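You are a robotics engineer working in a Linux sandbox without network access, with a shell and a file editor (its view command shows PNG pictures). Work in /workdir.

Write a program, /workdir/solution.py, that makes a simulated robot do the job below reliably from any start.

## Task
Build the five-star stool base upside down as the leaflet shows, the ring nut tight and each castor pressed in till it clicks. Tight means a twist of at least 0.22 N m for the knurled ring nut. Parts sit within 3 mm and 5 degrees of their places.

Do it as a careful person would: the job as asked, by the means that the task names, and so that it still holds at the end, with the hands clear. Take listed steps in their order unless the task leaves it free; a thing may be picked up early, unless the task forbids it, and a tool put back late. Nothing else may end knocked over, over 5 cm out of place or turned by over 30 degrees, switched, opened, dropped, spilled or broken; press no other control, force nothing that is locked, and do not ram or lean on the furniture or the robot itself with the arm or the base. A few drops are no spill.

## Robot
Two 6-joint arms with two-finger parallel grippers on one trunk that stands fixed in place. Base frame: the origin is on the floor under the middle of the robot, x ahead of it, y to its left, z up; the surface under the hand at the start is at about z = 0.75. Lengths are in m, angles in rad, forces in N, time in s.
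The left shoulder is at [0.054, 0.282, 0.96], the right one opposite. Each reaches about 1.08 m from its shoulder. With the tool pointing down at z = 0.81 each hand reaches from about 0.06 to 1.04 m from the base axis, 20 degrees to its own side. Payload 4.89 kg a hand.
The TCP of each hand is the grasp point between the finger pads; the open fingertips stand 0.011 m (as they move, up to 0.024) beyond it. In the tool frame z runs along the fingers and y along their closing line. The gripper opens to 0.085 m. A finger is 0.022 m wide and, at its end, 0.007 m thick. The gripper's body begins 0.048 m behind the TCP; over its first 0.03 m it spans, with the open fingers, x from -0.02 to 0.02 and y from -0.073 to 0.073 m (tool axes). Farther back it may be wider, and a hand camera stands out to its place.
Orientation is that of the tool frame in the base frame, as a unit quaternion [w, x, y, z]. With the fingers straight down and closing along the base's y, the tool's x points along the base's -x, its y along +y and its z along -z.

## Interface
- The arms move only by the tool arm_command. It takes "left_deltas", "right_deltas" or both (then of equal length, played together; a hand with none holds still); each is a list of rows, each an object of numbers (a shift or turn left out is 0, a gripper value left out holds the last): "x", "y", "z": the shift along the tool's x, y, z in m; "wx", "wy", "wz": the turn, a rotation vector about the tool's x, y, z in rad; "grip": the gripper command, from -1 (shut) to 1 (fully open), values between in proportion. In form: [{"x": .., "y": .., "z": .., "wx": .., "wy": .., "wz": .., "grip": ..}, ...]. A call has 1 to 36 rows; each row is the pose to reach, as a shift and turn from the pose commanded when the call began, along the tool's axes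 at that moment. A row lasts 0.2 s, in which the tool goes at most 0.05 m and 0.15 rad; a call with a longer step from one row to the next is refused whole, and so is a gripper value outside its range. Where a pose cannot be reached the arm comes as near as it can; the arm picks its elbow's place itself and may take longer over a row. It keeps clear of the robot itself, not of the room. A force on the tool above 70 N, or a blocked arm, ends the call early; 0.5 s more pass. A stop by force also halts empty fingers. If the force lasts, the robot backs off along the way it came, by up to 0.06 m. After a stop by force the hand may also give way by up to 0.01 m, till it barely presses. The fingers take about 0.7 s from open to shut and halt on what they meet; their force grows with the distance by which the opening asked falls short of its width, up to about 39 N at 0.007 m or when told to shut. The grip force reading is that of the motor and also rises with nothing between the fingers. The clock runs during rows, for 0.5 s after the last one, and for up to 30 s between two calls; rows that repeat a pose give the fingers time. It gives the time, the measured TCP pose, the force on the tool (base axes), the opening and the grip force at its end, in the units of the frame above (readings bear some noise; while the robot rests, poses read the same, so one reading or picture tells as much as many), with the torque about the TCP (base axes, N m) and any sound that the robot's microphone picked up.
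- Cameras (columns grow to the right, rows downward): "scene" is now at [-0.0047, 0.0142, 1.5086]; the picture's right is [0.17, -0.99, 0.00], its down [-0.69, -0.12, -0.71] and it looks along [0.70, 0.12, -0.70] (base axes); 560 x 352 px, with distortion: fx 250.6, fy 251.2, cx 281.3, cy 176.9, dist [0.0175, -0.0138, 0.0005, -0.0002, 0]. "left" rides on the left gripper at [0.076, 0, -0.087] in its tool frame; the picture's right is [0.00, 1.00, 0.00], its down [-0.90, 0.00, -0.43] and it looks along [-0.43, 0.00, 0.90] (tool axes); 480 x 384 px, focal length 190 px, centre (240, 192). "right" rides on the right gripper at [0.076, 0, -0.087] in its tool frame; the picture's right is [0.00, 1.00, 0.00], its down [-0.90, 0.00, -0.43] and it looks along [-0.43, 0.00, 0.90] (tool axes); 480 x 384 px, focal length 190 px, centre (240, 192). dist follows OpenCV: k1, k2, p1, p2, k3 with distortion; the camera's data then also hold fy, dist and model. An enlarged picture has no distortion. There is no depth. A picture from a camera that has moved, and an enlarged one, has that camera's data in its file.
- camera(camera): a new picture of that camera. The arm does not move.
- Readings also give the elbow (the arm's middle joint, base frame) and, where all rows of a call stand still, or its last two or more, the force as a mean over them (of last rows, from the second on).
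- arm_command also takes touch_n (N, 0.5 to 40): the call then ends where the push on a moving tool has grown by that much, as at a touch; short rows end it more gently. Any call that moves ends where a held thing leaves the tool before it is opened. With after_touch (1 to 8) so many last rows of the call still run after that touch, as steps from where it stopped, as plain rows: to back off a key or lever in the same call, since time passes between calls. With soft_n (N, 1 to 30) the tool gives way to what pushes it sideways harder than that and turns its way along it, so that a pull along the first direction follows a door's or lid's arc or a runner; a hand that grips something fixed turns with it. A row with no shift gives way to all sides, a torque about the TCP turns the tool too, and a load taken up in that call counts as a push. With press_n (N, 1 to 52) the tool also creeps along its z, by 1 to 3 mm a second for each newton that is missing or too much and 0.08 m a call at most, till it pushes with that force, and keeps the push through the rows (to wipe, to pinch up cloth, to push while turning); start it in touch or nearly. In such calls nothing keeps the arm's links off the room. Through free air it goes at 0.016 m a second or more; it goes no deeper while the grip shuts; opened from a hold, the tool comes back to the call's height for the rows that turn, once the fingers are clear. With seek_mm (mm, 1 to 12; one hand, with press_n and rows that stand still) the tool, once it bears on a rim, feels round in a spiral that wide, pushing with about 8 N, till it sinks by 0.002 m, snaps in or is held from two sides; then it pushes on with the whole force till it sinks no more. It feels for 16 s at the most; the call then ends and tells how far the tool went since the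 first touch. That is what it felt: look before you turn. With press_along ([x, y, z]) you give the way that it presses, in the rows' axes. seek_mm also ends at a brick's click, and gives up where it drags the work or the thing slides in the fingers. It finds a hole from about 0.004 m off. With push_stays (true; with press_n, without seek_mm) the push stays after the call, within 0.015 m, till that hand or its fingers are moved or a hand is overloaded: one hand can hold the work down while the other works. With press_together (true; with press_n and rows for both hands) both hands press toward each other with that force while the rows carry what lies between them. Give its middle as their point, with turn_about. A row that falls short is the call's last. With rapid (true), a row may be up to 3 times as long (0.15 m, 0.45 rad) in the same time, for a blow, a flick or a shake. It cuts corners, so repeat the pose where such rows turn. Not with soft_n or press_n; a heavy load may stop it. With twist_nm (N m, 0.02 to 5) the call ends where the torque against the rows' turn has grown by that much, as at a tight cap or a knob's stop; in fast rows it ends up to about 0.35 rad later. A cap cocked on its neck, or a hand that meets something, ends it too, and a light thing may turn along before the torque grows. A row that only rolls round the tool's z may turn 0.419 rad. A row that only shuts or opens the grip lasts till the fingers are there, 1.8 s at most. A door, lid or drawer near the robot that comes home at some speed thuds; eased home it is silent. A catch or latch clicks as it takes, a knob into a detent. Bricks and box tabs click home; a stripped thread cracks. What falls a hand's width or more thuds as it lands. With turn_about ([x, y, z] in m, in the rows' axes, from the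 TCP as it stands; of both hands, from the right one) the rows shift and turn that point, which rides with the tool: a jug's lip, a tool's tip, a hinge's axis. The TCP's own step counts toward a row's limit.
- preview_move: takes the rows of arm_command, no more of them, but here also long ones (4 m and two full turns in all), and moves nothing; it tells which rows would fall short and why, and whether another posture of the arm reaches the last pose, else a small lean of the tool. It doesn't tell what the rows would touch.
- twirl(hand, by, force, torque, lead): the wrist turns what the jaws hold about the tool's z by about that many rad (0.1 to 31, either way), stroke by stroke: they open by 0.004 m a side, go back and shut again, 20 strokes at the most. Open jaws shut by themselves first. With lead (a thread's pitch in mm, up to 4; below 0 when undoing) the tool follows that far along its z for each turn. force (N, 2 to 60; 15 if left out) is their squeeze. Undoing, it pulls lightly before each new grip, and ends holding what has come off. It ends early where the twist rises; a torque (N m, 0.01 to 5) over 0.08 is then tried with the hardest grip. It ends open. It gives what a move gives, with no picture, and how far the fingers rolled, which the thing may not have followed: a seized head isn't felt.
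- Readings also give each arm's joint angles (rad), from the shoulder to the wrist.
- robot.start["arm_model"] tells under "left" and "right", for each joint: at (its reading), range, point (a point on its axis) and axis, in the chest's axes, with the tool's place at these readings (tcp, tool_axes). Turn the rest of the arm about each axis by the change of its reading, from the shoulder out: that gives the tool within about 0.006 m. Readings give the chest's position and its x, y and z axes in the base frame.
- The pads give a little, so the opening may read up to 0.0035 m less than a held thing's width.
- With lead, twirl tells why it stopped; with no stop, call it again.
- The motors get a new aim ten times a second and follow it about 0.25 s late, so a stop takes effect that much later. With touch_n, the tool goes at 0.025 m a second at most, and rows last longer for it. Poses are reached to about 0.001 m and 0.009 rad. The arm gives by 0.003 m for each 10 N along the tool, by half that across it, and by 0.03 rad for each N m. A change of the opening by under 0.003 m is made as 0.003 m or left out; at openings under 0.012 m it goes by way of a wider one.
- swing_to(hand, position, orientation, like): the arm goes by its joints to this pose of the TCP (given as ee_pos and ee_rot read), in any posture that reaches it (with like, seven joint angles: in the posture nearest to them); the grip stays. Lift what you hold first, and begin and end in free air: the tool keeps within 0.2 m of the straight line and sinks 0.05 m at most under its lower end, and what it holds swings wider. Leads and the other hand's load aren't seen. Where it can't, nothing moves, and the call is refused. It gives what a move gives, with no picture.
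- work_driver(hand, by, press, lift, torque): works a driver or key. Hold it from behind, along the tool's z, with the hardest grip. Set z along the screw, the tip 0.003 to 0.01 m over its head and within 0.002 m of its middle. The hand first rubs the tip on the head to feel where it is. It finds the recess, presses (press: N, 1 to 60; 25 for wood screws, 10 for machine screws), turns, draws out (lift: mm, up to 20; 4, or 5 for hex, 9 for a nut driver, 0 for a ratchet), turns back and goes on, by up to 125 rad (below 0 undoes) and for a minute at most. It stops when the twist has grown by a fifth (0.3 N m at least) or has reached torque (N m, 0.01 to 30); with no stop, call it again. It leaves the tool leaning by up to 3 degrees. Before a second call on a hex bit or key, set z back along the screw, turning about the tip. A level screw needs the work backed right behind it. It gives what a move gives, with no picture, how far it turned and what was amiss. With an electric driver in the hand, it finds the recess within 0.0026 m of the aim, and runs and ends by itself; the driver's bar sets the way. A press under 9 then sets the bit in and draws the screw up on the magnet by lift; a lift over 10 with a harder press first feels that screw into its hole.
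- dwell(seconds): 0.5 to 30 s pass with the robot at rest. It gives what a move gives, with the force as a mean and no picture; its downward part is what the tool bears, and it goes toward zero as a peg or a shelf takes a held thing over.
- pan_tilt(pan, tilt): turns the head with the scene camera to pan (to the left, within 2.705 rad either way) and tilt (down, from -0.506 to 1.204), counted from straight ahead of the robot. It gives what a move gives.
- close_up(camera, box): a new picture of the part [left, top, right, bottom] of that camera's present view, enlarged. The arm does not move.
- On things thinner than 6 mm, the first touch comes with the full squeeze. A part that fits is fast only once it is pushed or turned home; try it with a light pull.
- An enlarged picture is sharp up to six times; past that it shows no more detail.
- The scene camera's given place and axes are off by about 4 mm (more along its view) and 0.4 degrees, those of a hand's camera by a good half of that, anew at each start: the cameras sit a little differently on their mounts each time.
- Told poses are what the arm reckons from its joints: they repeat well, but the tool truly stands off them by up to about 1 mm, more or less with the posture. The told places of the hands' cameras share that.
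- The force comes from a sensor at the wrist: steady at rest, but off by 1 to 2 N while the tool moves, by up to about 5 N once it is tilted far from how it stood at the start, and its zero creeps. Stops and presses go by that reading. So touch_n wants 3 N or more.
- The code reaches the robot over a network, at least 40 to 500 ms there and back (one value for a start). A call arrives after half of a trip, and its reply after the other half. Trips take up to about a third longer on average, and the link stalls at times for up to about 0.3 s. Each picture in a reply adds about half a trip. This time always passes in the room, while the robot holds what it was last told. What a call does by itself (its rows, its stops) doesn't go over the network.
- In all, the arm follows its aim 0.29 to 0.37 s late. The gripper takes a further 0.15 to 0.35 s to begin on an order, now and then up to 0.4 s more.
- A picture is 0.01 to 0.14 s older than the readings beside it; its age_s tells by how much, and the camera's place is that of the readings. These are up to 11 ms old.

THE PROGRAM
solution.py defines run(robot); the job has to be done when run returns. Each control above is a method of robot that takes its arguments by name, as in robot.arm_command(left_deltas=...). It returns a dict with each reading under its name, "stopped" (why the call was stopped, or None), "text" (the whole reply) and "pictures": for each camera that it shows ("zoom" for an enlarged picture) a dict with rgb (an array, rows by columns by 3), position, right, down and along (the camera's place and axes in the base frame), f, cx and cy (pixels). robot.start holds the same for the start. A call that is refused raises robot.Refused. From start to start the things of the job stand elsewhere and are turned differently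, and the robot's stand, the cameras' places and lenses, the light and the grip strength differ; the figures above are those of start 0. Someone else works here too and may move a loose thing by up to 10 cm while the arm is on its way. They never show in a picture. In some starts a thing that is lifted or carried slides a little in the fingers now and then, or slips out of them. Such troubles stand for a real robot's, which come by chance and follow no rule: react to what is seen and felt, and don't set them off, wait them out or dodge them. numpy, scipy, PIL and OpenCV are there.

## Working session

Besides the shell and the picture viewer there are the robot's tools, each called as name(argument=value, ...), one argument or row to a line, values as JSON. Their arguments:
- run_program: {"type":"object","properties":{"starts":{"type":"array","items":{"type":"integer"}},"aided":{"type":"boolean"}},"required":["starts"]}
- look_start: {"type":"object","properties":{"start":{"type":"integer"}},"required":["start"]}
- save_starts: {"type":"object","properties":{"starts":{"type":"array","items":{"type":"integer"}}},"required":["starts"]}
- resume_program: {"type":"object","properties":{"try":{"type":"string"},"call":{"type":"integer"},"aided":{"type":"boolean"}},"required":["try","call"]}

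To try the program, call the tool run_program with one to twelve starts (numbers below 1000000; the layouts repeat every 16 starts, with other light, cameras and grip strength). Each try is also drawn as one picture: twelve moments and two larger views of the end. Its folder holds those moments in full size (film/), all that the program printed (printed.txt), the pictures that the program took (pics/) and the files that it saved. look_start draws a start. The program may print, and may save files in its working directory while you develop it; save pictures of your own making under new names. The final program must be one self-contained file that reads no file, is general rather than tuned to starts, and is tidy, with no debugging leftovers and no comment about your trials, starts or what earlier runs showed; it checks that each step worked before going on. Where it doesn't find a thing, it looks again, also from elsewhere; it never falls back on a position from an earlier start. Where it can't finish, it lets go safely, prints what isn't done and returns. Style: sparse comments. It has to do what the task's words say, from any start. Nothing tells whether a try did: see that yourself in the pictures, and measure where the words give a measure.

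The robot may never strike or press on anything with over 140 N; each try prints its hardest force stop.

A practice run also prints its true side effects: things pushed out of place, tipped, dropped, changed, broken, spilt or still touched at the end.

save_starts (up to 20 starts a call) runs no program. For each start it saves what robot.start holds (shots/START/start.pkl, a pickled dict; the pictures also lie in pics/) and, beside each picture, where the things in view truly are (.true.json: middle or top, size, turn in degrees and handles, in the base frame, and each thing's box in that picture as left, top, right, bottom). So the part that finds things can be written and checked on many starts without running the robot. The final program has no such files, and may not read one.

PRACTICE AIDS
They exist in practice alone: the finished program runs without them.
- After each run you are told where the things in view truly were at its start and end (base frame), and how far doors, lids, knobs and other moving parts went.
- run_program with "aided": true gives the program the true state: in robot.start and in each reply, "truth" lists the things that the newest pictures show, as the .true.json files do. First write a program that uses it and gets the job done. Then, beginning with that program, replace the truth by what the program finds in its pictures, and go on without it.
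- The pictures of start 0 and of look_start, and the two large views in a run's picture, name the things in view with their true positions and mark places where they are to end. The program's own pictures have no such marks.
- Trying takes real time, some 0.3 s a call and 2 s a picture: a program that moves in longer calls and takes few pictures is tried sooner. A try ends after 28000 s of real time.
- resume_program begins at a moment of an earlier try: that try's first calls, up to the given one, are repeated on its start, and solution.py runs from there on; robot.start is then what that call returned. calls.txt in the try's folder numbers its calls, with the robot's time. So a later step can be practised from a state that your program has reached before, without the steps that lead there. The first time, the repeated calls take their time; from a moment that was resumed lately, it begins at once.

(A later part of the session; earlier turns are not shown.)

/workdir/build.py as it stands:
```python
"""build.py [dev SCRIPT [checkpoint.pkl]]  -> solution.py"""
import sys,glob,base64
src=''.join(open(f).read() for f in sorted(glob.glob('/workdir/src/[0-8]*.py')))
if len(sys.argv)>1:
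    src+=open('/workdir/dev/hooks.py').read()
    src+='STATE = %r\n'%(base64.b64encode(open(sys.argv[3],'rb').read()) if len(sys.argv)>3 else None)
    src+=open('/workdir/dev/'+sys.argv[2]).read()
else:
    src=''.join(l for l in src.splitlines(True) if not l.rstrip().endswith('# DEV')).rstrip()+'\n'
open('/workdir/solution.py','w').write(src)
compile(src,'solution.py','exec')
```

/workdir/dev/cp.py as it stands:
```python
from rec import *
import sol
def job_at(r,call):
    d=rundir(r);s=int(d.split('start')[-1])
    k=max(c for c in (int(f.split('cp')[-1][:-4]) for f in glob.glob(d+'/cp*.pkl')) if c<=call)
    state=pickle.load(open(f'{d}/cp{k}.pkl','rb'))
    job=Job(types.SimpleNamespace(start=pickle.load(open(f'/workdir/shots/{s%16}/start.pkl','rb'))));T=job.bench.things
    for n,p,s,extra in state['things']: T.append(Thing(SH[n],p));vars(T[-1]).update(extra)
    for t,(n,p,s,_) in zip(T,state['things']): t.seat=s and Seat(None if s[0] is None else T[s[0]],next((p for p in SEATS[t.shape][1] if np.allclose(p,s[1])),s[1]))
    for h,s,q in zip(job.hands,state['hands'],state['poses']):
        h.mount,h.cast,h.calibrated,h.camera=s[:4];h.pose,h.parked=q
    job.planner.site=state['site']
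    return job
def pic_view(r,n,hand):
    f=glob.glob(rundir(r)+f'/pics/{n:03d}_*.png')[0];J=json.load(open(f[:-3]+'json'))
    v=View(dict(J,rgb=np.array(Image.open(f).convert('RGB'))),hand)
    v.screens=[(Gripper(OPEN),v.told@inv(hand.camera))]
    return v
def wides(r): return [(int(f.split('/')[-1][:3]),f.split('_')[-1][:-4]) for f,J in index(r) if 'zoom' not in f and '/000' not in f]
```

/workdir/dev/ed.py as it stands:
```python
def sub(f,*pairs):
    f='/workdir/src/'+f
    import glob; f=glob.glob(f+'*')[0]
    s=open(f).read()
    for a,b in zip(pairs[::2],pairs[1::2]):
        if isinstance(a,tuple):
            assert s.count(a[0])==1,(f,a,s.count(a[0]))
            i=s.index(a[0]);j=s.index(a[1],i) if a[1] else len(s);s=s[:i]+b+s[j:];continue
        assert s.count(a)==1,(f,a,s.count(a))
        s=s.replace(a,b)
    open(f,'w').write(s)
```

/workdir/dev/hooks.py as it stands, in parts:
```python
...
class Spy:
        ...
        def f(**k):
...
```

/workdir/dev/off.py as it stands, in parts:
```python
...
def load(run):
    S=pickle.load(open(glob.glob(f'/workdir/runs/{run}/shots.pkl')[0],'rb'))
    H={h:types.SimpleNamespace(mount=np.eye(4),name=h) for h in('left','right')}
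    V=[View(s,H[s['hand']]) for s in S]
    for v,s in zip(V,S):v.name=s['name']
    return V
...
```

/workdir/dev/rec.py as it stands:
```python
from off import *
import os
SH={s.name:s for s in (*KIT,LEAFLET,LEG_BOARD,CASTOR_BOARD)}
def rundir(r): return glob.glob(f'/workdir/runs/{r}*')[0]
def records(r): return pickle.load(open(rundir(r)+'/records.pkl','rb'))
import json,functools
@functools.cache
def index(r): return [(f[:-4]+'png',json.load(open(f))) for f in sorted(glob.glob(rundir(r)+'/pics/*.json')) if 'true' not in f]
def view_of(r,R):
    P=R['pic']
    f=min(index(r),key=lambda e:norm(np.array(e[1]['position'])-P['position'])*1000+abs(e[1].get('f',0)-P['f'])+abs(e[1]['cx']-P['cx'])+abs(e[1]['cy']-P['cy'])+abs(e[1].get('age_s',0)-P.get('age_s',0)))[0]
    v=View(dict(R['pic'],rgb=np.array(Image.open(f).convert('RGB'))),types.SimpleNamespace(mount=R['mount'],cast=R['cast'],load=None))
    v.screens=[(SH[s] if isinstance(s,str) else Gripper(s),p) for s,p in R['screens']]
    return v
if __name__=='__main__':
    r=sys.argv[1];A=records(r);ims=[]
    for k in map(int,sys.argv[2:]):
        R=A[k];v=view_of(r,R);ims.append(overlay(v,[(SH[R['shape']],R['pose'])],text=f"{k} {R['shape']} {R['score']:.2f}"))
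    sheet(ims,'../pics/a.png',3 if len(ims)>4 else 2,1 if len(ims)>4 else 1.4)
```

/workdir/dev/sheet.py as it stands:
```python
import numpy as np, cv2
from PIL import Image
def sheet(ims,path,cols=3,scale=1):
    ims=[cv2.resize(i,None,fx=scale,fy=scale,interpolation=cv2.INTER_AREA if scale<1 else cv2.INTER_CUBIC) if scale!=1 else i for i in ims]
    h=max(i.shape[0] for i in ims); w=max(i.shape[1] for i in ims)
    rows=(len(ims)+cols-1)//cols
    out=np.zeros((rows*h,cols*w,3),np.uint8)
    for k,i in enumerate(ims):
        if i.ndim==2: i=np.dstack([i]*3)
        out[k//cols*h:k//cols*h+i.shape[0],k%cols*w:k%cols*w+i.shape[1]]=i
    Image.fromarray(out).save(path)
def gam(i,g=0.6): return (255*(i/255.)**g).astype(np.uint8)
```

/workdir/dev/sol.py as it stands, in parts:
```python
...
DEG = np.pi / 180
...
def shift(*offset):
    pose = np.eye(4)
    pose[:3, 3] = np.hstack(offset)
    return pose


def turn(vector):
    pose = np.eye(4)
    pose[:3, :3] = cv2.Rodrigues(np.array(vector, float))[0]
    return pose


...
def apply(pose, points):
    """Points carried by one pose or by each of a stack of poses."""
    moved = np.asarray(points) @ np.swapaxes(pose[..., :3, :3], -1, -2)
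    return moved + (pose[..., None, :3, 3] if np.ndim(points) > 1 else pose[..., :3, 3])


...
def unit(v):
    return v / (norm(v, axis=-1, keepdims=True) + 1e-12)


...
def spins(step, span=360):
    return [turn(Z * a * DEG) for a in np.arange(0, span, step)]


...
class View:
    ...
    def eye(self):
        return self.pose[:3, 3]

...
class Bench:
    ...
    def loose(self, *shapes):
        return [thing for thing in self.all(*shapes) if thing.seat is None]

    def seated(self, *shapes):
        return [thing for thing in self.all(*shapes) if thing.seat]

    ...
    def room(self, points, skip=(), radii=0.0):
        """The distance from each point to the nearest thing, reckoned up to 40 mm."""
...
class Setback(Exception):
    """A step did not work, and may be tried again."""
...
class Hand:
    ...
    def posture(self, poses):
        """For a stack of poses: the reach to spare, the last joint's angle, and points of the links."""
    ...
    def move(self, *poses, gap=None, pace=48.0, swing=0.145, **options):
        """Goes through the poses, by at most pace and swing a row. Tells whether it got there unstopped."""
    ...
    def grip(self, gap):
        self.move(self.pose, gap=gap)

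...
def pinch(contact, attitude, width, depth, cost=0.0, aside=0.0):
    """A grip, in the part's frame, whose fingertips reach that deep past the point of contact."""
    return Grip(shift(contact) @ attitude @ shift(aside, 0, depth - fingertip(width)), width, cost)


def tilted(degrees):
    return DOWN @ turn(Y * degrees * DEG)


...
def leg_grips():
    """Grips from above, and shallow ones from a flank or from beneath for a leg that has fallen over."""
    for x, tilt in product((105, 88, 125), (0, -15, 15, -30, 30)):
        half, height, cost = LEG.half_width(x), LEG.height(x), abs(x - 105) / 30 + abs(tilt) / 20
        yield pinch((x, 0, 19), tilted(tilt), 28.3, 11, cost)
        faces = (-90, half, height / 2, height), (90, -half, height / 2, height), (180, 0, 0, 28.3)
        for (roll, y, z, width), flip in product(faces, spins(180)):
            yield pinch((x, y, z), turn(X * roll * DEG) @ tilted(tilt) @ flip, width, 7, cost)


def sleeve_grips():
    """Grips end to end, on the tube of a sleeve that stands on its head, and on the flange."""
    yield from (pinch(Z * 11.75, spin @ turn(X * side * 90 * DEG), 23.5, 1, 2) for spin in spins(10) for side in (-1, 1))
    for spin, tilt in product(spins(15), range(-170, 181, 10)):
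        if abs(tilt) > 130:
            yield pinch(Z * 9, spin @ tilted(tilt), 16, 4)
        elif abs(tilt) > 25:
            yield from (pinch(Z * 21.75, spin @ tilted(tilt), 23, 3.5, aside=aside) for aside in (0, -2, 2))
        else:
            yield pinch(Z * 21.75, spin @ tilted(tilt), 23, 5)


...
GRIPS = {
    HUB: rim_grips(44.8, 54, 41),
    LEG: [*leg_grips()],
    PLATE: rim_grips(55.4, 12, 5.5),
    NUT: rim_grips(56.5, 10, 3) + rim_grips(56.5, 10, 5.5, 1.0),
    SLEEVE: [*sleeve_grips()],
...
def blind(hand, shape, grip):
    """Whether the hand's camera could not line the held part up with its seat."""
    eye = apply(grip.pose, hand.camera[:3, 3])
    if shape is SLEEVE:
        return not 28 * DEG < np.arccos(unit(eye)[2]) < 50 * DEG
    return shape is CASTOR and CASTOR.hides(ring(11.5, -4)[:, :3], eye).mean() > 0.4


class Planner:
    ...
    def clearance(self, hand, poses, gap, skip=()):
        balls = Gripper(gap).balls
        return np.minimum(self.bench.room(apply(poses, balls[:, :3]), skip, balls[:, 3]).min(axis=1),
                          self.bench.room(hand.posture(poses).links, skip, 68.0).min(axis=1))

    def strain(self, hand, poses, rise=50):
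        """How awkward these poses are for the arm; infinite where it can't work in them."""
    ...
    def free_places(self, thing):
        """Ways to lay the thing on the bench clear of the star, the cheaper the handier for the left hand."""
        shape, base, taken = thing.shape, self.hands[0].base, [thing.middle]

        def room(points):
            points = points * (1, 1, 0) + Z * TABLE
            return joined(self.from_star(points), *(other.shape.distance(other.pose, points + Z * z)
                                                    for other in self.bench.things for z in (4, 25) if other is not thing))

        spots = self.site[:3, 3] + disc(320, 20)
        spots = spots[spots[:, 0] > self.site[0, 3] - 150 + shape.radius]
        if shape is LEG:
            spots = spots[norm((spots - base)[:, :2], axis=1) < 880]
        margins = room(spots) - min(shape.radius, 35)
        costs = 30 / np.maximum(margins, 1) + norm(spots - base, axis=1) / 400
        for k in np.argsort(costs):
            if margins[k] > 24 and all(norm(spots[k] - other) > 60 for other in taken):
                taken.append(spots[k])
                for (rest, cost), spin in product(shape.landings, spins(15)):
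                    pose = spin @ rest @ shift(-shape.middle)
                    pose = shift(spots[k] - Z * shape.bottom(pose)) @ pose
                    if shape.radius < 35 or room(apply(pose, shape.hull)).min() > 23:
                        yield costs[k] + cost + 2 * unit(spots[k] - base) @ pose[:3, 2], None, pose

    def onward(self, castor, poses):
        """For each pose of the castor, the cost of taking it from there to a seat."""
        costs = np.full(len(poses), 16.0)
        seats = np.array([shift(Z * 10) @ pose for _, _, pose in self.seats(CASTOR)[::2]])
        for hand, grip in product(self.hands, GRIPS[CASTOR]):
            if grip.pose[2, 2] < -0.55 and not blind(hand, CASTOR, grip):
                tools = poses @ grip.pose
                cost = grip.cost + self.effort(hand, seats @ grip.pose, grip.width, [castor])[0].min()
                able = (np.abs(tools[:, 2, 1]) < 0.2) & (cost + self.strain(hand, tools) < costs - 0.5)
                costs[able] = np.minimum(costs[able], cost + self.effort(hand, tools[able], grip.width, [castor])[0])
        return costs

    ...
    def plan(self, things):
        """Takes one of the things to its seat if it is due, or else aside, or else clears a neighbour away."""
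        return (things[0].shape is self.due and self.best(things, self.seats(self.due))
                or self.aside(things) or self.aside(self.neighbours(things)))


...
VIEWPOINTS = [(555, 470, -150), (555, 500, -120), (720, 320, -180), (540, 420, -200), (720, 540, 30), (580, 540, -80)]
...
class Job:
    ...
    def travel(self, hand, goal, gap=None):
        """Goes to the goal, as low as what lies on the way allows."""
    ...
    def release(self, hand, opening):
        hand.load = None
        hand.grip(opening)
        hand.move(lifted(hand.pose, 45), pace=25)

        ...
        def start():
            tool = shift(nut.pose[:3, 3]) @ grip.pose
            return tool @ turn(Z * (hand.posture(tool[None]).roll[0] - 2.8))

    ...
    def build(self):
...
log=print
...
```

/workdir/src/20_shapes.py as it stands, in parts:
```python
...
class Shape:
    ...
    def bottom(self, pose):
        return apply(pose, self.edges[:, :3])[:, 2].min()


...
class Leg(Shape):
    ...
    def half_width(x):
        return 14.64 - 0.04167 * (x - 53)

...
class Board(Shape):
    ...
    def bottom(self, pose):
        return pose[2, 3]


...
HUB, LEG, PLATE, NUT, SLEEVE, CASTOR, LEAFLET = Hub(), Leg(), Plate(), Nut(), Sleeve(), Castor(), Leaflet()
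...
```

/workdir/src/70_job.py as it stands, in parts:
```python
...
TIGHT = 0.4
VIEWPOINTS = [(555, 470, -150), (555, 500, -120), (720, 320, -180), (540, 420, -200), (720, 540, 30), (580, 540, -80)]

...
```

```bash
cd /workdir/dev && cat > e1.py <<'EOF'
from ed import sub
sub('60', '''        if shape is LEG:
            spots = spots[norm((spots - base)[:, :2], axis=1) < 880]
''', '',
('                for (rest, cost), spin in product(shape.landings', '    def onward('), '''                for (rest, cost), spin in product(shape.landings, spins(15)):
                    pose = spin @ rest @ shift(-shape.middle)
                    pose = shift(spots[k] - Z * shape.bottom(pose)) @ pose
                    if shape is LEG:
                        upright = shift(spots[k]) @ spin @ shift(-LEG.middle * X)
                        cost += self.strain(left, (upright @ GRIPS[LEG][0].pose)[None])[0]
                    if cost < np.inf and (shape.radius < 35 or room(apply(pose, shape.hull)).min() > 23):
                        yield costs[k] + cost + 2 * unit(spots[k] - left.base) @ pose[:3, 2], None, pose

''', "shape, base, taken = thing.shape, self.hands[0].base, [thing.middle]", "shape, left, taken = thing.shape, self.hands[0], [thing.middle]",
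"norm(spots - base, axis=1) / 400", "norm(spots - left.base, axis=1) / 400",
('    for x, tilt in product((105, 88, 125)', 'def sleeve_grips'), '''    for x, tilt, flip in product((105, 88, 125), (0, -15, 15, -30, 30), spins(180)):
        half, height, cost = LEG.half_width(x), LEG.height(x), abs(x - 105) / 30 + abs(tilt) / 20
        yield pinch((x, 0, 19), tilted(tilt) @ flip, 28.3, 11, cost)
        for roll, y, z, width in (-90, half, height / 2, height), (90, -half, height / 2, height), (180, 0, 0, 28.3):
            yield pinch((x, y, z), turn(X * roll * DEG) @ tilted(tilt) @ flip, width, 7, cost)


''',
'''    if shape is SLEEVE:
        return not 28''', '''    if shape is LEG:
        return eye[0] > grip.pose[0, 3]
    if shape is SLEEVE:
        return not 28''')
EOF
python3 e1.py; export OMP_NUM_THREADS=1 OPENBLAS_NUM_THREADS=1; python3 dry2.py | uniq | grep -A4 "lacking [1-5]"; python3 - <<'EOF'
from off import *
cam=shift(76,0,-87)
print([(round(apply(g.pose,cam[:3,3])[0]-g.pose[0,3])) for g in GRIPS[LEG][:40:4]], CASTOR.radius, PLATE.radius)
EOF
cat > top.py <<'EOF'
class Exp(Job):
    done = ()
    def insert(self, plan):
        n = len(self.bench.seated(LEG))
        if plan.thing.shape is LEG and n in (1, 3) and n not in self.done:
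            self.done += (n,)
            hand, leg = plan.hand, plan.thing
            for roll in (58, -58)[::1 if n == 1 else -1]:
                pose = shift(Z * 30) @ plan.goal @ shift(35, 0, 0) @ turn(X * roll * DEG)
                tool = pose @ inv(hand.hold)
                p = hand.posture(tool[None])
                if p.slack[0] > 10 and abs(p.roll[0]) < 2.9: break
            self.travel(hand, tool)
            self.release(hand, 50)
            log('TOPPLED', roll, leg.middle)
            raise Setback('toppled')
        Job.insert(self, plan)
    def advance(self, shape):
        if shape is SLEEVE: raise KeyboardInterrupt
        Job.advance(self, shape)
def run(robot):
    try: Exp(Spy(robot)).build()
    except KeyboardInterrupt: log('END')
EOF
cd .. && python3 build.py dev top.py
```

```text
26 lacking 1
   topple 4 180
   !!no way leg [595. 317. 758.]/180
27 lacking 0
   topple 4 90
[-76, 76, -96, 51, -51, 96, -109, 22, -22, 109] 61.511381060743545 49.47122901242702
```

run_program(
  starts=[12,20,22,51,9],
)

```text
start 12: the program ran to its end; ended at 754 s after 398 calls; force stops 0; side effects: none; picture: runs/025_start12/film.png
truly, at the start (base frame, m): slotted hub middle [0.79, 0.138, 0.783], turned -25.0 degrees; aluminium leg middle [0.608, 0.475, 0.777], turned -90.0 degrees; nylon sleeve middle [0.607, -0.183, 0.771], turned -74.0 degrees; aluminium leg middle [0.664, 0.475, 0.777], turned -90.0 degrees; nylon sleeve middle [0.773, -0.073, 0.76], turned 157.0 degrees; aluminium leg middle [0.72, 0.476, 0.777], turned -90.0 degrees; nylon sleeve middle [0.567, -0.106, 0.762], turned -33.0 degrees; aluminium leg middle [0.776, 0.476, 0.777], turned -90.0 degrees; nylon sleeve middle [0.988, -0.115, 0.762],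 turned -104.0 degrees; aluminium leg middle [0.832, 0.476, 0.777], turned -90.0 degrees; nylon sleeve middle [0.836, -0.118, 0.771], turned 50.0 degrees; retaining plate middle [0.922, 0.522, 0.767], turned -90.0 degrees; push-in castor middle [0.565, -0.301, 0.782], turned -22.0 degrees; push-in castor middle [0.751, -0.213, 0.783], turned -169.0 degrees; push-in castor middle [0.754, -0.307, 0.783], turned 12.0 degrees; push-in castor middle [0.82, -0.213, 0.803], turned -90.0 degrees
truly, at the end (base frame, m): slotted hub middle [0.721, 0.132, 0.783], turned -58.0 degrees; aluminium leg middle [0.75, 0.016, 0.768], turned -73.0 degrees; nylon sleeve middle [0.607, -0.183, 0.771], turned -74.0 degrees; aluminium leg middle [0.625, 0.205, 0.768], turned 142.0 degrees; nylon sleeve middle [0.645, 0.296, 0.762], turned 131.0 degrees; aluminium leg middle [0.76, 0.242, 0.768], turned 70.0 degrees; nylon sleeve middle [0.567, -0.106, 0.762], turned -33.0 degrees; aluminium leg middle [0.837, 0.125, 0.768], turned -2.0 degrees; nylon sleeve middle [0.988, -0.115, 0.762], turned -104.0 degrees; aluminium leg middle [0.618, 0.064, 0.768], turned -146.0 degrees; nylon sleeve middle [0.836, -0.118, 0.771], turned 50.0 degrees; retaining plate middle [0.718, 0.13, 0.794], turned -124.0 degrees; push-in castor middle [0.565, -0.301, 0.782], turned -22.0 degrees; push-in castor middle [0.751, -0.213, 0.783], turned -169.0 degrees; push-in castor middle [0.754, -0.307, 0.783], turned 12.0 degrees; push-in castor middle [0.82, -0.213, 0.803], turned -90.0 degrees
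Trying again: a hub slipped out of the fingers.
Trying again: toppled.
Trying again: toppled.
Trying again: a leg slipped out of the fingers.

start 20: the program ran to its end; ended at 641 s after 326 calls; force stops 0; side effects: none; picture: runs/025_start20/film.png
truly, at the start (base frame, m): slotted hub middle [0.722, 0.17, 0.783], turned 45.0 degrees; aluminium leg middle [0.631, 0.547, 0.777], turned -87.0 degrees; nylon sleeve middle [0.647, -0.109, 0.771], turned -91.0 degrees; aluminium leg middle [0.687, 0.55, 0.777], turned -87.0 degrees; nylon sleeve middle [0.736, -0.064, 0.771], turned -96.0 degrees; aluminium leg middle [0.743, 0.553, 0.777], turned -87.0 degrees; nylon sleeve middle [0.728, 0.01, 0.759], turned -175.0 degrees; aluminium leg middle [0.799, 0.557, 0.777], turned -87.0 degrees; aluminium leg middle [0.855, 0.56, 0.777], turned -87.0 degrees; nylon sleeve middle [0.841, -0.027, 0.771], turned 49.0 degrees; retaining plate middle [0.943, 0.611, 0.767], turned -87.0 degrees; push-in castor middle [0.595, -0.209, 0.783], turned -14.0 degrees; push-in castor middle [0.713, -0.13, 0.785], turned 36.0 degrees; push-in castor middle [0.795, -0.203, 0.783], turned -1.0 degrees; push-in castor middle [0.866, -0.117, 0.785], turned 175.0 degrees; push-in castor middle [0.962, -0.151, 0.776], turned -76.0 degrees
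truly, at the end (base frame, m): slotted hub middle [0.72, 0.219, 0.783], turned 13.0 degrees; aluminium leg middle [0.752, 0.099, 0.768], turned -74.0 degrees; nylon sleeve middle [0.647, -0.109, 0.771], turned -91.0 degrees; aluminium leg middle [0.629, 0.29, 0.768], turned 142.0 degrees; nylon sleeve middle [0.736, -0.064, 0.771], turned -96.0 degrees; aluminium leg middle [0.764, 0.326, 0.768], turned 70.0 degrees; nylon sleeve middle [0.728, 0.01, 0.759], turned -175.0 degrees; aluminium leg middle [0.84, 0.208, 0.768], turned -2.0 degrees; nylon sleeve middle [0.976, -0.074, 0.762], turned 18.0 degrees; aluminium leg middle [0.621, 0.15, 0.768], turned -146.0 degrees; nylon sleeve middle [0.841, -0.027, 0.771], turned 49.0 degrees; retaining plate middle [0.72, 0.215, 0.794], turned -145.0 degrees; push-in castor middle [0.595, -0.209, 0.783], turned -14.0 degrees; push-in castor middle [0.713, -0.13, 0.785], turned 36.0 degrees; push-in castor middle [0.795, -0.203, 0.783], turned -1.0 degrees; push-in castor middle [0.866, -0.117, 0.785], turned 175.0 degrees
Trying again: toppled.
Trying again: toppled.

start 22: the program ran to its end; ended at 627 s after 324 calls; force stops 0; side effects: none; picture: runs/025_start22/film.png
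truly, at the start (base frame, m): slotted hub middle [0.774, 0.265, 0.783], turned 127.0 degrees; aluminium leg middle [0.627, 0.544, 0.777], turned -86.0 degrees; nylon sleeve middle [0.629, -0.051, 0.771], turned -111.0 degrees; aluminium leg middle [0.683, 0.548, 0.777], turned -86.0 degrees; nylon sleeve middle [0.594, -0.137, 0.771], turned -3.0 degrees; aluminium leg middle [0.739, 0.552, 0.777], turned -86.0 degrees; nylon sleeve middle [0.758, -0.118, 0.771], turned 51.0 degrees; aluminium leg middle [0.795, 0.556, 0.777], turned -86.0 degrees; nylon sleeve middle [0.983, -0.009, 0.762], turned 146.0 degrees; aluminium leg middle [0.851, 0.559, 0.777], turned -86.0 degrees; nylon sleeve middle [0.951, -0.109, 0.759], turned -151.0 degrees; retaining plate middle [0.938, 0.611, 0.767], turned -86.0 degrees; push-in castor middle [0.607, -0.198, 0.803], turned -86.0 degrees; push-in castor middle [0.672, -0.121, 0.803], turned -86.0 degrees; push-in castor middle [0.738, -0.199, 0.783], turned 33.0 degrees; push-in castor middle [0.812, -0.111, 0.803], turned -86.0 degrees
truly, at the end (base frame, m): slotted hub middle [0.719, 0.218, 0.783], turned 86.0 degrees; aluminium leg middle [0.757, 0.103, 0.768], turned -73.0 degrees; nylon sleeve middle [0.629, -0.051, 0.771], turned -111.0 degrees; aluminium leg middle [0.629, 0.292, 0.768], turned 143.0 degrees; nylon sleeve middle [0.594, -0.137, 0.771], turned -3.0 degrees; aluminium leg middle [0.764, 0.33, 0.768], turned 71.0 degrees; nylon sleeve middle [0.758, -0.118, 0.771], turned 51.0 degrees; aluminium leg middle [0.842, 0.214, 0.768], turned -1.0 degrees; nylon sleeve middle [0.983, -0.009, 0.762], turned 146.0 degrees; aluminium leg middle [0.624, 0.151, 0.768], turned -145.0 degrees; nylon sleeve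 middle [0.951, -0.109, 0.759], turned -151.0 degrees; retaining plate middle [0.723, 0.217, 0.794], turned -147.0 degrees; push-in castor middle [0.607, -0.198, 0.803], turned -86.0 degrees; push-in castor middle [0.672, -0.121, 0.803], turned -86.0 degrees; push-in castor middle [0.738, -0.199, 0.783], turned 33.0 degrees; push-in castor middle [0.812, -0.111, 0.803], turned -86.0 degrees
Trying again: toppled.
Trying again: toppled.

start 51: the program ran to its end; ended at 733 s after 339 calls; force stops 0; side effects: none; picture: runs/025_start51/film.png
truly, at the start (base frame, m): slotted hub middle [0.78, 0.237, 0.783], turned -13.0 degrees; aluminium leg middle [0.607, 0.574, 0.777], turned -90.0 degrees; nylon sleeve middle [0.683, -0.083, 0.772], turned 76.0 degrees; aluminium leg middle [0.663, 0.574, 0.777], turned -90.0 degrees; nylon sleeve middle [0.755, -0.104, 0.771], turned 113.0 degrees; aluminium leg middle [0.719, 0.574, 0.777], turned -90.0 degrees; nylon sleeve middle [0.683, -0.129, 0.771], turned -125.0 degrees; aluminium leg middle [0.775, 0.574, 0.777], turned -90.0 degrees; nylon sleeve middle [0.797, -0.049, 0.771], turned -14.0 degrees; aluminium leg middle [0.831, 0.574, 0.777], turned -90.0 degrees; nylon sleeve middle [0.918, -0.07, 0.771], turned 61.0 degrees; retaining plate middle [0.922, 0.62, 0.767], turned -90.0 degrees; push-in castor middle [0.599, -0.202, 0.783], turned 0.0 degrees; push-in castor middle [0.618, -0.112, 0.783], turned 12.0 degrees; push-in castor middle [0.702, -0.189, 0.783], turned 85.0 degrees; push-in castor middle [0.847, -0.108, 0.783], turned 69.0 degrees
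truly, at the end (base frame, m): slotted hub middle [0.728, 0.234, 0.783], turned 15.0 degrees; aluminium leg middle [0.634, 0.302, 0.768], turned 144.0 degrees; nylon sleeve middle [0.683, -0.083, 0.772], turned 76.0 degrees; aluminium leg middle [0.769, 0.343, 0.768], turned 72.0 degrees; nylon sleeve middle [0.755, -0.104, 0.771], turned 113.0 degrees; aluminium leg middle [0.764, 0.116, 0.768], turned -72.0 degrees; nylon sleeve middle [0.683, -0.129, 0.771], turned -125.0 degrees; aluminium leg middle [0.849, 0.228, 0.768], turned 0.0 degrees; nylon sleeve middle [0.797, -0.049, 0.771], turned -14.0 degrees; aluminium leg middle [0.631, 0.162, 0.768], turned -144.0 degrees; nylon sleeve middle [0.918, -0.07, 0.771], turned 61.0 degrees; retaining plate middle [0.729, 0.229, 0.794], turned -126.0 degrees; push-in castor middle [0.599, -0.202, 0.783], turned 0.0 degrees; push-in castor middle [0.618, -0.112, 0.783], turned 12.0 degrees; push-in castor middle [0.702, -0.189, 0.783], turned 85.0 degrees; push-in castor middle [0.847, -0.108, 0.783], turned 69.0 degrees
Trying again: toppled.
Trying again: toppled.

start 9: the program ran to its end; ended at 663 s after 326 calls; force stops 0; side effects: none; picture: runs/025_start9/film.png
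truly, at the start (base frame, m): slotted hub middle [0.759, 0.28, 0.783], turned -71.0 degrees; aluminium leg middle [0.599, 0.576, 0.777], turned -91.0 degrees; nylon sleeve middle [0.568, -0.227, 0.762], turned 180.0 degrees; aluminium leg middle [0.655, 0.574, 0.777], turned -91.0 degrees; nylon sleeve middle [0.764, -0.092, 0.771], turned 123.0 degrees; aluminium leg middle [0.711, 0.573, 0.777], turned -91.0 degrees; nylon sleeve middle [0.707, -0.024, 0.771], turned -139.0 degrees; aluminium leg middle [0.767, 0.572, 0.777], turned -91.0 degrees; nylon sleeve middle [0.794, 0.103, 0.762], turned -21.0 degrees; aluminium leg middle [0.823, 0.57, 0.777], turned -91.0 degrees; nylon sleeve middle [0.821, -0.017, 0.771], turned 165.0 degrees; retaining plate middle [0.979, 0.609, 0.765], turned -75.0 degrees; push-in castor middle [0.636, -0.188, 0.783], turned 55.0 degrees; push-in castor middle [0.712, -0.127, 0.783], turned -57.0 degrees; push-in castor middle [0.809, -0.202, 0.783], turned -67.0 degrees; push-in castor middle [0.82, -0.113, 0.803], turned -90.0 degrees
truly, at the end (base frame, m): slotted hub middle [0.75, 0.248, 0.783], turned -79.0 degrees; aluminium leg middle [0.629, 0.22, 0.768], turned -166.0 degrees; nylon sleeve middle [0.568, -0.227, 0.762], turned 180.0 degrees; aluminium leg middle [0.685, 0.349, 0.768], turned 122.0 degrees; nylon sleeve middle [0.764, -0.092, 0.771], turned 123.0 degrees; aluminium leg middle [0.824, 0.337, 0.768], turned 50.0 degrees; nylon sleeve middle [0.707, -0.024, 0.771], turned -139.0 degrees; aluminium leg middle [0.855, 0.2, 0.768], turned -22.0 degrees; nylon sleeve middle [0.794, 0.103, 0.762], turned -21.0 degrees; aluminium leg middle [0.736, 0.128, 0.768], turned -94.0 degrees; nylon sleeve middle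 [0.821, -0.017, 0.771], turned 165.0 degrees; retaining plate middle [0.745, 0.246, 0.794], turned -102.0 degrees; push-in castor middle [0.636, -0.188, 0.783], turned 55.0 degrees; push-in castor middle [0.712, -0.127, 0.783], turned -57.0 degrees; push-in castor middle [0.809, -0.202, 0.783], turned -67.0 degrees; push-in castor middle [0.82, -0.113, 0.803], turned -90.0 degrees
Trying again: toppled.
Trying again: toppled.
```

```bash
cd /workdir && for d in runs/025*; do echo "== $d"; grep "TOPPLED\|cand . leg\|carry leg.*spot\|  lay\|SETBACK\|fork\|snug\|leant\|blocked\|EXTRA" $d/log.txt | awk '/TOPPLED/{f=1} f' | cut -c1-150; grep "  twist" $d/log.txt | sed 's/.*twist \(\[[^]]*\]\) \([-0-9.]*\).*/\2/' | tr '\n' ' '; grep "  twist" $d/log.txt | tail -1; done
```

```text
== runs/025_start12
[146 t280 c82] TOPPLED 58 [742.34 -23.07 793.84]
[146 t280 c82] SETBACK toppled
[163 t299 c90]   cand 0 leg [770. -14. 783.] 2 0.8
[207 t386 c96] TOPPLED -58 [742.44 282.74 794.01]
[207 t386 c96] SETBACK toppled
[219 t406 c98]    EXTRA arm_command {'right hand out of reach, approached as far as the arm can': 'row 12 (row 12: joint 3 at its end (1 is at the sho
[224 t406 c102]   cand 0 leg [776. 268. 779.] 1 0.91
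[232 t430 c106]   cand 0 leg [804. 271. 779.] 1 0.86
[261 t478 c110] SETBACK a leg slipped out of the fingers
[278 t499 c116]   cand 0 leg [670. 440. 788.] 2 0.89
[372 t700 c129]   fork cost 0.68 42.86 [ 0.29 -0.96  0.  ] 25.0
[378 t716 c129]   fork 25.2 [ 0.7  1.  -1. ] [764.95 -30.41 787.04]
[384 t728 c130]   snug [ 0.3 -1.3 -1. ] -0.11 [275.78]
0.03 0.23 0.4 0.57 0.5 0.76 [390 t734 c130]   twist [ 5.2 -0.6 -0.9] 0.76 [271.39] [718.9 130.  822.9]
== runs/025_start20
[110 t223 c82] TOPPLED 58 [742.23  59.21 792.98]
[110 t223 c82] SETBACK toppled
[127 t242 c86]   cand 0 leg [779.  69. 779.] 2 0.89
[172 t330 c97] TOPPLED -58 [748.46 366.06 793.85]
[172 t330 c97] SETBACK toppled
[189 t350 c105]   cand 0 leg [777. 353. 783.] 3 0.8
[300 t588 c123]   fork cost 0.67 42.86 [ 0.24 -0.97  0.  ] 25.0
[306 t603 c124]   fork 25.2 [ 1.   0.8 -0.6] [766.28  52.42 787.23]
[311 t614 c124]   snug [-0.2  1.   0.1] -0.07 [276.88]
0.02 0.29 0.36 0.26 0.61 0.45 0.59 [318 t621 c124]   twist [-0.8 -0.5 -0.6] 0.59 [270.82] [719.3 214.7 822.4]
== runs/025_start22
[107 t216 c78] TOPPLED 58 [745.35  64.98 793.12]
[107 t216 c78] SETBACK toppled
[124 t234 c83]   cand 0 leg [778.  82. 779.] 1 0.83
[169 t321 c89] TOPPLED -58 [747.45 371.85 795.09]
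[169 t321 c89] SETBACK toppled
[186 t340 c97]   cand 0 leg [778. 357. 781.] 2 0.92
[296 t571 c114]   fork cost 0.67 42.86 [ 0.3  -0.95  0.  ] 25.0
[302 t587 c114]   fork 25.2 [0.9 0.7 0.4] [771.08  57.37 787.51]
[308 t600 c115]   snug [ 1.7 -1.5 -0.7] -0.11 [275.51]
0.04 0.21 0.26 0.02 0.35 0.5 0.67 0.57 [316 t607 c115]   twist [ 4.6 -0.5 -1.3] 0.57 [268.44] [723.4 217.7 824.3]
== runs/025_start51
[116 t257 c78] TOPPLED 58 [752.44  75.33 794.24]
[116 t257 c78] SETBACK toppled
[133 t279 c84]   cand 0 leg [779.  85. 779.] 2 0.86
[179 t381 c91] TOPPLED -58 [752.53 381.39 793.28]
[179 t381 c91] SETBACK toppled
[196 t403 c97]   cand 0 leg [779. 373. 781.] 1 0.86
[309 t669 c113]   fork cost 0.68 42.86 [ 0.31 -0.95  0.  ] 25.0
[315 t686 c113]   fork 25.2 [0.3 1.1 0.3] [779.68  71.63 786.77]
[321 t700 c114]   snug [-0.4 -0.3  1.9] -0.18 [276.29]
0.01 0.08 0.19 0.32 0.11 0.39 0.29 0.57 0.7 0.51 [331 t711 c114]   twist [ 2.6 -0.9 -0.1] 0.51 [266.92] [729.4 229.7 823.6]
== runs/025_start9
[109 t225 c75] TOPPLED 58 [879.19 172.79 794.86]
[109 t225 c75] SETBACK toppled
[126 t244 c81]   cand 0 leg [888. 201. 779.] 1 0.82
[172 t339 c89] TOPPLED -58 [638.12 363.46 793.5 ]
[172 t339 c89] SETBACK toppled
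[189 t361 c95]   cand 0 leg [661. 379. 779.] 5 0.88
[302 t610 c113]   fork cost 0.72 42.86 [-0.07 -1.    0.  ] 25.0
[308 t625 c114]   fork 24.3 [-0.1  0.   0.3] [733.08  79.62 785.53]
[313 t637 c114]   snug [-0.4 -0.6  1.2] -0.13 [277.84]
0.06 0.16 0.42 0.68 0.77 [318 t642 c114]   twist [ 5.1  0.5 -1.5] 0.77 [273.92] [745.8 247.  822.4]
```

```bash
cd /workdir && grep -h "out of reach" runs/025*/log.txt | cut -c1-420; cd dev; export OMP_NUM_THREADS=1 OPENBLAS_NUM_THREADS=1; python3 - <<'EOF'
from off import *
job=Job(types.SimpleNamespace(start=pickle.load(open(f'/workdir/shots/0/start.pkl','rb'))))
for x,*ys in VIEWPOINTS+[(690,540,0),(700,520,-20)]:
    o=[]
    for h,y in zip(job.hands,ys):
        tool=shift(x,y,1446-.3*x)@tilted(x/16-45)@shift(-h.camera[:3,3]); o.append(h.posture(tool[None]).slack[0].round())
    print(x,ys,o)
EOF
```

```text
[219 t406 c98]    EXTRA arm_command {'right hand out of reach, approached as far as the arm can': 'row 12 (row 12: joint 3 at its end (1 is at the shoulder); short by 0.012 m and 0.0 rad)'}
555 [470, -150] [np.float64(182.0), np.float64(138.0)]
555 [500, -120] [np.float64(179.0), np.float64(128.0)]
720 [320, -180] [np.float64(57.0), np.float64(30.0)]
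540 [420, -200] [np.float64(193.0), np.float64(163.0)]
720 [540, 30] [np.float64(54.0), np.float64(-46.0)]
580 [540, -80] [np.float64(158.0), np.float64(97.0)]
690 [540, 0] [np.float64(79.0), np.float64(-11.0)]
700 [520, -20] [np.float64(73.0), np.float64(-9.0)]
```

```bash
cd /workdir/dev && sed -i 's/(720, 540, 30)/(700, 540, -70)/' ../src/70_job.py && cat > top.py <<'EOF'
class Exp(Job):
    done = ()
    def insert(self, plan):
        n = len(self.bench.seated(LEG))
        if plan.thing.shape is LEG and n in (1, 3) and n not in self.done:
            self.done += (n,)
            hand, leg = plan.hand, plan.thing
            for roll in (80, -80)[::1 if n == 1 else -1]:
                pose = shift(Z * 55) @ plan.goal @ shift(45, 0, 0) @ turn(X * roll * DEG)
                tool = pose @ inv(hand.hold)
                p = hand.posture(tool[None])
                log('try', roll, p.slack, p.roll, p.links[0, :, 2].min())
                if p.slack[0] > 10 and abs(p.roll[0]) < 2.9 and p.links[0, :, 2].min() > 830 and self.planner.clearance(hand, tool[None], 40, [leg])[0] > 3: break
            else:
                self.done = self.done[:-1]
                return Job.insert(self, plan)
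            self.travel(hand, tool)
            hand.load = None
            hand.grip(38); hand.move(hand.pose @ shift(Z * -45)); hand.move(shift(Z * 80) @ hand.pose)
            log('TOPPLED', roll, leg.middle)
            raise Setback('toppled')
        Job.insert(self, plan)
    def advance(self, shape):
        if shape is PLATE: raise KeyboardInterrupt
        Job.advance(self, shape)
def run(robot):
    try: Exp(Spy(robot)).build()
    except KeyboardInterrupt: log('END')
EOF
cd .. && python3 build.py dev top.py
```

```text
(no output)
```

run_program(
  starts=[20,22,9],
)

```text
start 20: the program ran to its end; ended at 303 s after 167 calls; force stops 0; side effects: none; picture: runs/026_start20/film.png
truly, at the start (base frame, m): slotted hub middle [0.722, 0.17, 0.783], turned 45.0 degrees; aluminium leg middle [0.631, 0.547, 0.777], turned -87.0 degrees; nylon sleeve middle [0.647, -0.109, 0.771], turned -91.0 degrees; aluminium leg middle [0.687, 0.55, 0.777], turned -87.0 degrees; nylon sleeve middle [0.736, -0.064, 0.771], turned -96.0 degrees; aluminium leg middle [0.743, 0.553, 0.777], turned -87.0 degrees; nylon sleeve middle [0.728, 0.01, 0.759], turned -175.0 degrees; aluminium leg middle [0.799, 0.557, 0.777], turned -87.0 degrees; aluminium leg middle [0.855, 0.56, 0.777], turned -87.0 degrees; nylon sleeve middle [0.841, -0.027, 0.771], turned 49.0 degrees; retaining plate middle [0.943, 0.611, 0.767], turned -87.0 degrees; push-in castor middle [0.595, -0.209, 0.783], turned -14.0 degrees; push-in castor middle [0.713, -0.13, 0.785], turned 36.0 degrees; push-in castor middle [0.795, -0.203, 0.783], turned -1.0 degrees; push-in castor middle [0.866, -0.117, 0.785], turned 175.0 degrees; push-in castor middle [0.962, -0.151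, 0.776], turned -76.0 degrees
truly, at the end (base frame, m): slotted hub middle [0.722, 0.219, 0.783], turned 18.0 degrees; aluminium leg middle [0.76, 0.102, 0.768], turned -72.0 degrees; nylon sleeve middle [0.647, -0.109, 0.771], turned -91.0 degrees; aluminium leg middle [0.626, 0.285, 0.768], turned 144.0 degrees; nylon sleeve middle [0.736, -0.064, 0.771], turned -96.0 degrees; aluminium leg middle [0.76, 0.329, 0.768], turned 72.0 degrees; nylon sleeve middle [0.728, 0.01, 0.759], turned -175.0 degrees; aluminium leg middle [0.842, 0.215, 0.768], turned 0.0 degrees; nylon sleeve middle [0.976, -0.074, 0.762], turned 18.0 degrees; aluminium leg middle [0.626, 0.146, 0.768], turned -144.0 degrees; nylon sleeve middle [0.841, -0.027, 0.771], turned 49.0 degrees; retaining plate middle [0.943, 0.611, 0.767], turned -87.0 degrees; push-in castor middle [0.595, -0.209, 0.783], turned -14.0 degrees; push-in castor middle [0.713, -0.13, 0.785], turned 36.0 degrees; push-in castor middle [0.795, -0.203, 0.783], turned -1.0 degrees; push-in castor middle [0.866, -0.117, 0.785], turned 175.0 degrees

start 22: the program ran to its end; ended at 296 s after 167 calls; force stops 0; side effects: none; picture: runs/026_start22/film.png
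truly, at the start (base frame, m): slotted hub middle [0.774, 0.265, 0.783], turned 127.0 degrees; aluminium leg middle [0.627, 0.544, 0.777], turned -86.0 degrees; nylon sleeve middle [0.629, -0.051, 0.771], turned -111.0 degrees; aluminium leg middle [0.683, 0.548, 0.777], turned -86.0 degrees; nylon sleeve middle [0.594, -0.137, 0.771], turned -3.0 degrees; aluminium leg middle [0.739, 0.552, 0.777], turned -86.0 degrees; nylon sleeve middle [0.758, -0.118, 0.771], turned 51.0 degrees; aluminium leg middle [0.795, 0.556, 0.777], turned -86.0 degrees; nylon sleeve middle [0.983, -0.009, 0.762], turned 146.0 degrees; aluminium leg middle [0.851, 0.559, 0.777], turned -86.0 degrees; nylon sleeve middle [0.951, -0.109, 0.759], turned -151.0 degrees; retaining plate middle [0.938, 0.611, 0.767], turned -86.0 degrees; push-in castor middle [0.607, -0.198, 0.803], turned -86.0 degrees; push-in castor middle [0.672, -0.121, 0.803], turned -86.0 degrees; push-in castor middle [0.738, -0.199, 0.783], turned 33.0 degrees; push-in castor middle [0.812, -0.111, 0.803], turned -86.0 degrees
truly, at the end (base frame, m): slotted hub middle [0.716, 0.218, 0.783], turned 90.0 degrees; aluminium leg middle [0.757, 0.105, 0.768], turned -72.0 degrees; nylon sleeve middle [0.629, -0.051, 0.771], turned -111.0 degrees; aluminium leg middle [0.624, 0.289, 0.768], turned 144.0 degrees; nylon sleeve middle [0.594, -0.137, 0.771], turned -3.0 degrees; aluminium leg middle [0.758, 0.331, 0.768], turned 71.0 degrees; nylon sleeve middle [0.758, -0.118, 0.771], turned 51.0 degrees; aluminium leg middle [0.84, 0.219, 0.768], turned 0.0 degrees; nylon sleeve middle [0.983, -0.009, 0.762], turned 146.0 degrees; aluminium leg middle [0.624, 0.148, 0.768], turned -144.0 degrees; nylon sleeve middle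 [0.951, -0.109, 0.759], turned -151.0 degrees; retaining plate middle [0.938, 0.611, 0.767], turned -86.0 degrees; push-in castor middle [0.607, -0.198, 0.803], turned -86.0 degrees; push-in castor middle [0.672, -0.121, 0.803], turned -86.0 degrees; push-in castor middle [0.738, -0.199, 0.783], turned 33.0 degrees; push-in castor middle [0.812, -0.111, 0.803], turned -86.0 degrees

start 9: the program ran to its end; ended at 366 s after 198 calls; force stops 0; side effects: none; picture: runs/026_start9/film.png
truly, at the start (base frame, m): slotted hub middle [0.759, 0.28, 0.783], turned -71.0 degrees; aluminium leg middle [0.599, 0.576, 0.777], turned -91.0 degrees; nylon sleeve middle [0.568, -0.227, 0.762], turned 180.0 degrees; aluminium leg middle [0.655, 0.574, 0.777], turned -91.0 degrees; nylon sleeve middle [0.764, -0.092, 0.771], turned 123.0 degrees; aluminium leg middle [0.711, 0.573, 0.777], turned -91.0 degrees; nylon sleeve middle [0.707, -0.024, 0.771], turned -139.0 degrees; aluminium leg middle [0.767, 0.572, 0.777], turned -91.0 degrees; nylon sleeve middle [0.794, 0.103, 0.762], turned -21.0 degrees; aluminium leg middle [0.823, 0.57, 0.777], turned -91.0 degrees; nylon sleeve middle [0.821, -0.017, 0.771], turned 165.0 degrees; retaining plate middle [0.979, 0.609, 0.765], turned -75.0 degrees; push-in castor middle [0.636, -0.188, 0.783], turned 55.0 degrees; push-in castor middle [0.712, -0.127, 0.783], turned -57.0 degrees; push-in castor middle [0.809, -0.202, 0.783], turned -67.0 degrees; push-in castor middle [0.82, -0.113, 0.803], turned -90.0 degrees
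truly, at the end (base frame, m): slotted hub middle [0.745, 0.248, 0.783], turned -74.0 degrees; aluminium leg middle [0.626, 0.214, 0.768], turned -164.0 degrees; nylon sleeve middle [0.568, -0.227, 0.762], turned 180.0 degrees; aluminium leg middle [0.675, 0.346, 0.768], turned 124.0 degrees; nylon sleeve middle [0.764, -0.092, 0.771], turned 123.0 degrees; aluminium leg middle [0.815, 0.34, 0.768], turned 52.0 degrees; nylon sleeve middle [0.707, -0.024, 0.771], turned -139.0 degrees; aluminium leg middle [0.853, 0.206, 0.768], turned -20.0 degrees; nylon sleeve middle [0.794, 0.103, 0.762], turned -21.0 degrees; aluminium leg middle [0.737, 0.128, 0.768], turned -92.0 degrees; nylon sleeve middle [0.821, -0.017, 0.771], turned 165.0 degrees; retaining plate middle [0.979, 0.609, 0.765], turned -75.0 degrees; push-in castor middle [0.636, -0.188, 0.783], turned 55.0 degrees; push-in castor middle [0.712, -0.127, 0.783], turned -57.0 degrees; push-in castor middle [0.809, -0.202, 0.783], turned -67.0 degrees; push-in castor middle [0.82, -0.113, 0.803], turned -90.0 degrees
Trying again: toppled.
```

```bash
cd /workdir && for d in runs/026*; do echo "== $d"; grep " try \|TOPPLED\|cand . leg\|carry leg\|  lay\|SETBACK\|fork\|snug\|leant\|blocked\|EXTRA\|  grip" $d/log.txt | awk '/ try /{f=1} f' | cut -c1-150 | head -40; done
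```

```text
== runs/026_start20
[104 t197 c64] try 80 [198.4] [-1.37] 755.3
[104 t197 c64] try -80 [-154.88] [-1.49] 851.84
[117 t215 c66] carry leg left cost 0.77 [798.67 556.09 786.39] to seat [722.95 214.21 749.31] tilts 0.0 0.0
[120 t221 c66]   grip 28.4 28.3 [-0.2 -0.7  0. ]
[134 t243 c69] carry leg left cost 0.87 [742.7  552.66 786.82] to seat [723.09 215.14 748.92] tilts 0.0 0.0
[137 t249 c69]   grip 28.4 28.3 [-0.3  0.7  0.5]
[138 t250 c69] try -80 [357.23] [1.44] 753.84
[138 t250 c69] try 80 [-132.08] [1.52] 851.44
[152 t276 c71] carry leg left cost 1.25 [687.   549.44 786.8 ] to seat [722.24 215.28 748.64] tilts 0.0 0.0
[155 t283 c71]   grip 28.4 28.3 [-0.9  0.2  0. ]
== runs/026_start22
[108 t195 c59] try 80 [202.01] [-1.37] 755.15
[108 t195 c59] try -80 [-152.38] [-1.49] 851.72
[120 t213 c61] carry leg left cost 0.79 [794.38 556.41 786.12] to seat [720.93 217.95 749.08] tilts 0.0 0.0
[123 t218 c61]   grip 28.5 28.3 [-0.1 -0.3 -1.1]
[136 t239 c63] carry leg left cost 0.9 [738.62 552.69 786.13] to seat [721.11 218.8  749.03] tilts 0.0 0.0
[139 t245 c63]   grip 28.5 28.3 [-0.2 -0.4  0.7]
[140 t246 c63] try -80 [358.53] [1.43] 754.0
[140 t246 c63] try 80 [-129.84] [1.52] 851.56
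[152 t270 c65] carry leg left cost 1.26 [682.61 548.51 786.2 ] to seat [720.3  218.97 749.12] tilts 0.0 0.0
[155 t276 c65]   grip 28.5 28.3 [ 0.1 -0.6 -0.6]
== runs/026_start9
[106 t201 c59] try 80 [44.3] [0.4] 851.82
[106 t201 c59] try -80 [-55.92] [-1.28] 851.82
[118 t221 c62] carry leg left cost 0.9 [710.76 573.63 785.84] to seat [741.94 246.89 748.73] tilts 0.0 0.0
[121 t228 c62]   grip 28.4 28.3 [-0.9 -1.   0.3]
[135 t253 c64] carry leg left cost 1.03 [654.75 575.19 785.95] to seat [741.7  247.74 748.29] tilts 0.0 0.0
[138 t259 c64]   grip 28.4 28.3 [ 0.2 -0.2  0.2]
[139 t260 c64] try -80 [386.18] [1.73] 753.64
[139 t260 c64] try 80 [17.88] [1.63] 850.81
[143 t273 c64]    EXTRA arm_command {'left hand out of reach, approached as far as the arm can': 'row 1 (row 1: joint 3 at its end (1 is at the should
[144 t274 c64]    EXTRA arm_command {'left hand out of reach, approached as far as the arm can': 'row 2 (row 2: joint 3 at its end (1 is at the should
[144 t274 c64] TOPPLED 80 [673.15 399.19 808.73]
[144 t274 c64] SETBACK toppled
[146 t276 c64]    EXTRA arm_command {'left hand out of reach, approached as far as the arm can': 'row 1 (row 1: joint 3 at its end (1 is at the should
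[147 t283 c64]    EXTRA arm_command {'heard': 'thud'}
[161 t296 c68]   cand 0 leg [673. 372. 779.] 4 0.72
[166 t314 c69] carry leg left cost 0.52 [673.63 371.23 792.18] to seat [742.28 246.71 748.29] tilts 10.37 0.0
[169 t320 c70]   grip 28.4 28.3 [-0.6 -0.7  0.3]
[183 t344 c72] carry leg left cost 1.36 [598.97 576.57 786.08] to seat [740.89 247.66 748.38] tilts 0.0 0.0
[186 t350 c72]   grip 28.4 28.3 [-0.7 -0.2 -0.2]
```

```bash
cd /workdir/dev && cat > top.py <<'EOF'
class Exp(Job):
    done = 0
    def insert(self, plan):
        n = len(self.bench.seated(LEG))
        if plan.thing.shape is LEG and self.done < 3 and n >= self.done:
            self.done += 1
            hand, leg = plan.hand, plan.thing
            roll = (90, -90, 100)[self.done - 1]
            poses = np.array([shift(self.planner.site[:3, 3] + (x, y, 56)) @ s @ turn(X * roll * DEG) @ shift(-LEG.middle) for x in (-130, -110) for y in (-100, -50, 0, 50, 100) for s in spins(15)])
            tools = poses @ inv(hand.hold); p = hand.posture(tools)
            ok = (p.slack > 60) & (abs(p.roll) < 2.8) & (p.links[:, :, 2].min(1) > 825) & (self.planner.clearance(hand, tools, 40, [leg]) > 3)
            room = self.bench.room(apply(shift(Z * -40) @ poses, LEG.hull) * (1, 1, 0) + Z * 780, [leg]).min(1)
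            ok &= room > 15
            log('try', ok.sum())
            if not ok.any(): return Job.insert(self, plan)
            tool = tools[ok][np.argmax(room[ok])]
            self.travel(hand, shift(Z * 60) @ tool); hand.move(tool, touch_n=5)
            hand.load = None
            hand.grip(33); hand.move(hand.pose @ shift(Z * -30)); hand.move(shift(Z * 80) @ hand.pose)
            log('TOPPLED', roll, leg.middle)
            raise Setback('toppled')
        Job.insert(self, plan)
    def advance(self, shape):
        if shape is PLATE: raise KeyboardInterrupt
        Job.advance(self, shape)
def run(robot):
    try: Exp(Spy(robot)).build()
    except KeyboardInterrupt: log('END')
EOF
export OMP_NUM_THREADS=1 OPENBLAS_NUM_THREADS=1; python3 - <<'EOF'
from off import *
from cp import *
import glob
c=sorted(int(f.split('cp')[-1][:-4]) for f in glob.glob('/workdir/runs/026_start20/cp*.pkl'))
self=job_at('026_start20',c[1]); hand=self.left; leg=self.bench.loose(LEG)[0]
for h in (50,60,70,80):
  for roll in (90,80,70):
    poses = np.array([shift(self.planner.site[:3, 3] + (x, y, h)) @ s @ turn(X * roll * DEG) @ shift(-LEG.middle) for x in (-130, -110) for y in (-100, -50, 0, 50, 100) for s in spins(15)])
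    tools = poses @ GRIPS[LEG][0].pose; p = hand.posture(tools)
    a=(p.slack > 60) & (abs(p.roll) < 2.8)
    print(h,roll,a.sum(),p.links[a][:, :, 2].min(1).max(),self.planner.clearance(hand, tools[a], 40, [leg]).max())
EOF
```

```text
50 90 175 800.0 -18.0
50 80 188 842.6655990675415 4.3266590323846685
50 70 206 884.0348254972505 12.828387960415625
60 90 175 810.0 -8.0
60 80 188 852.6655990675415 14.326659032384669
60 70 206 894.0348254972505 22.828387960415625
70 90 175 820.0 2.0
70 80 188 862.6655990675415 24.32665903238467
70 70 205 904.0348254972505 32.828387960415625
80 90 175 830.0 12.0
80 80 188 872.6655990675415 34.32665903238467
80 70 204 914.0348254972505 40.0
```

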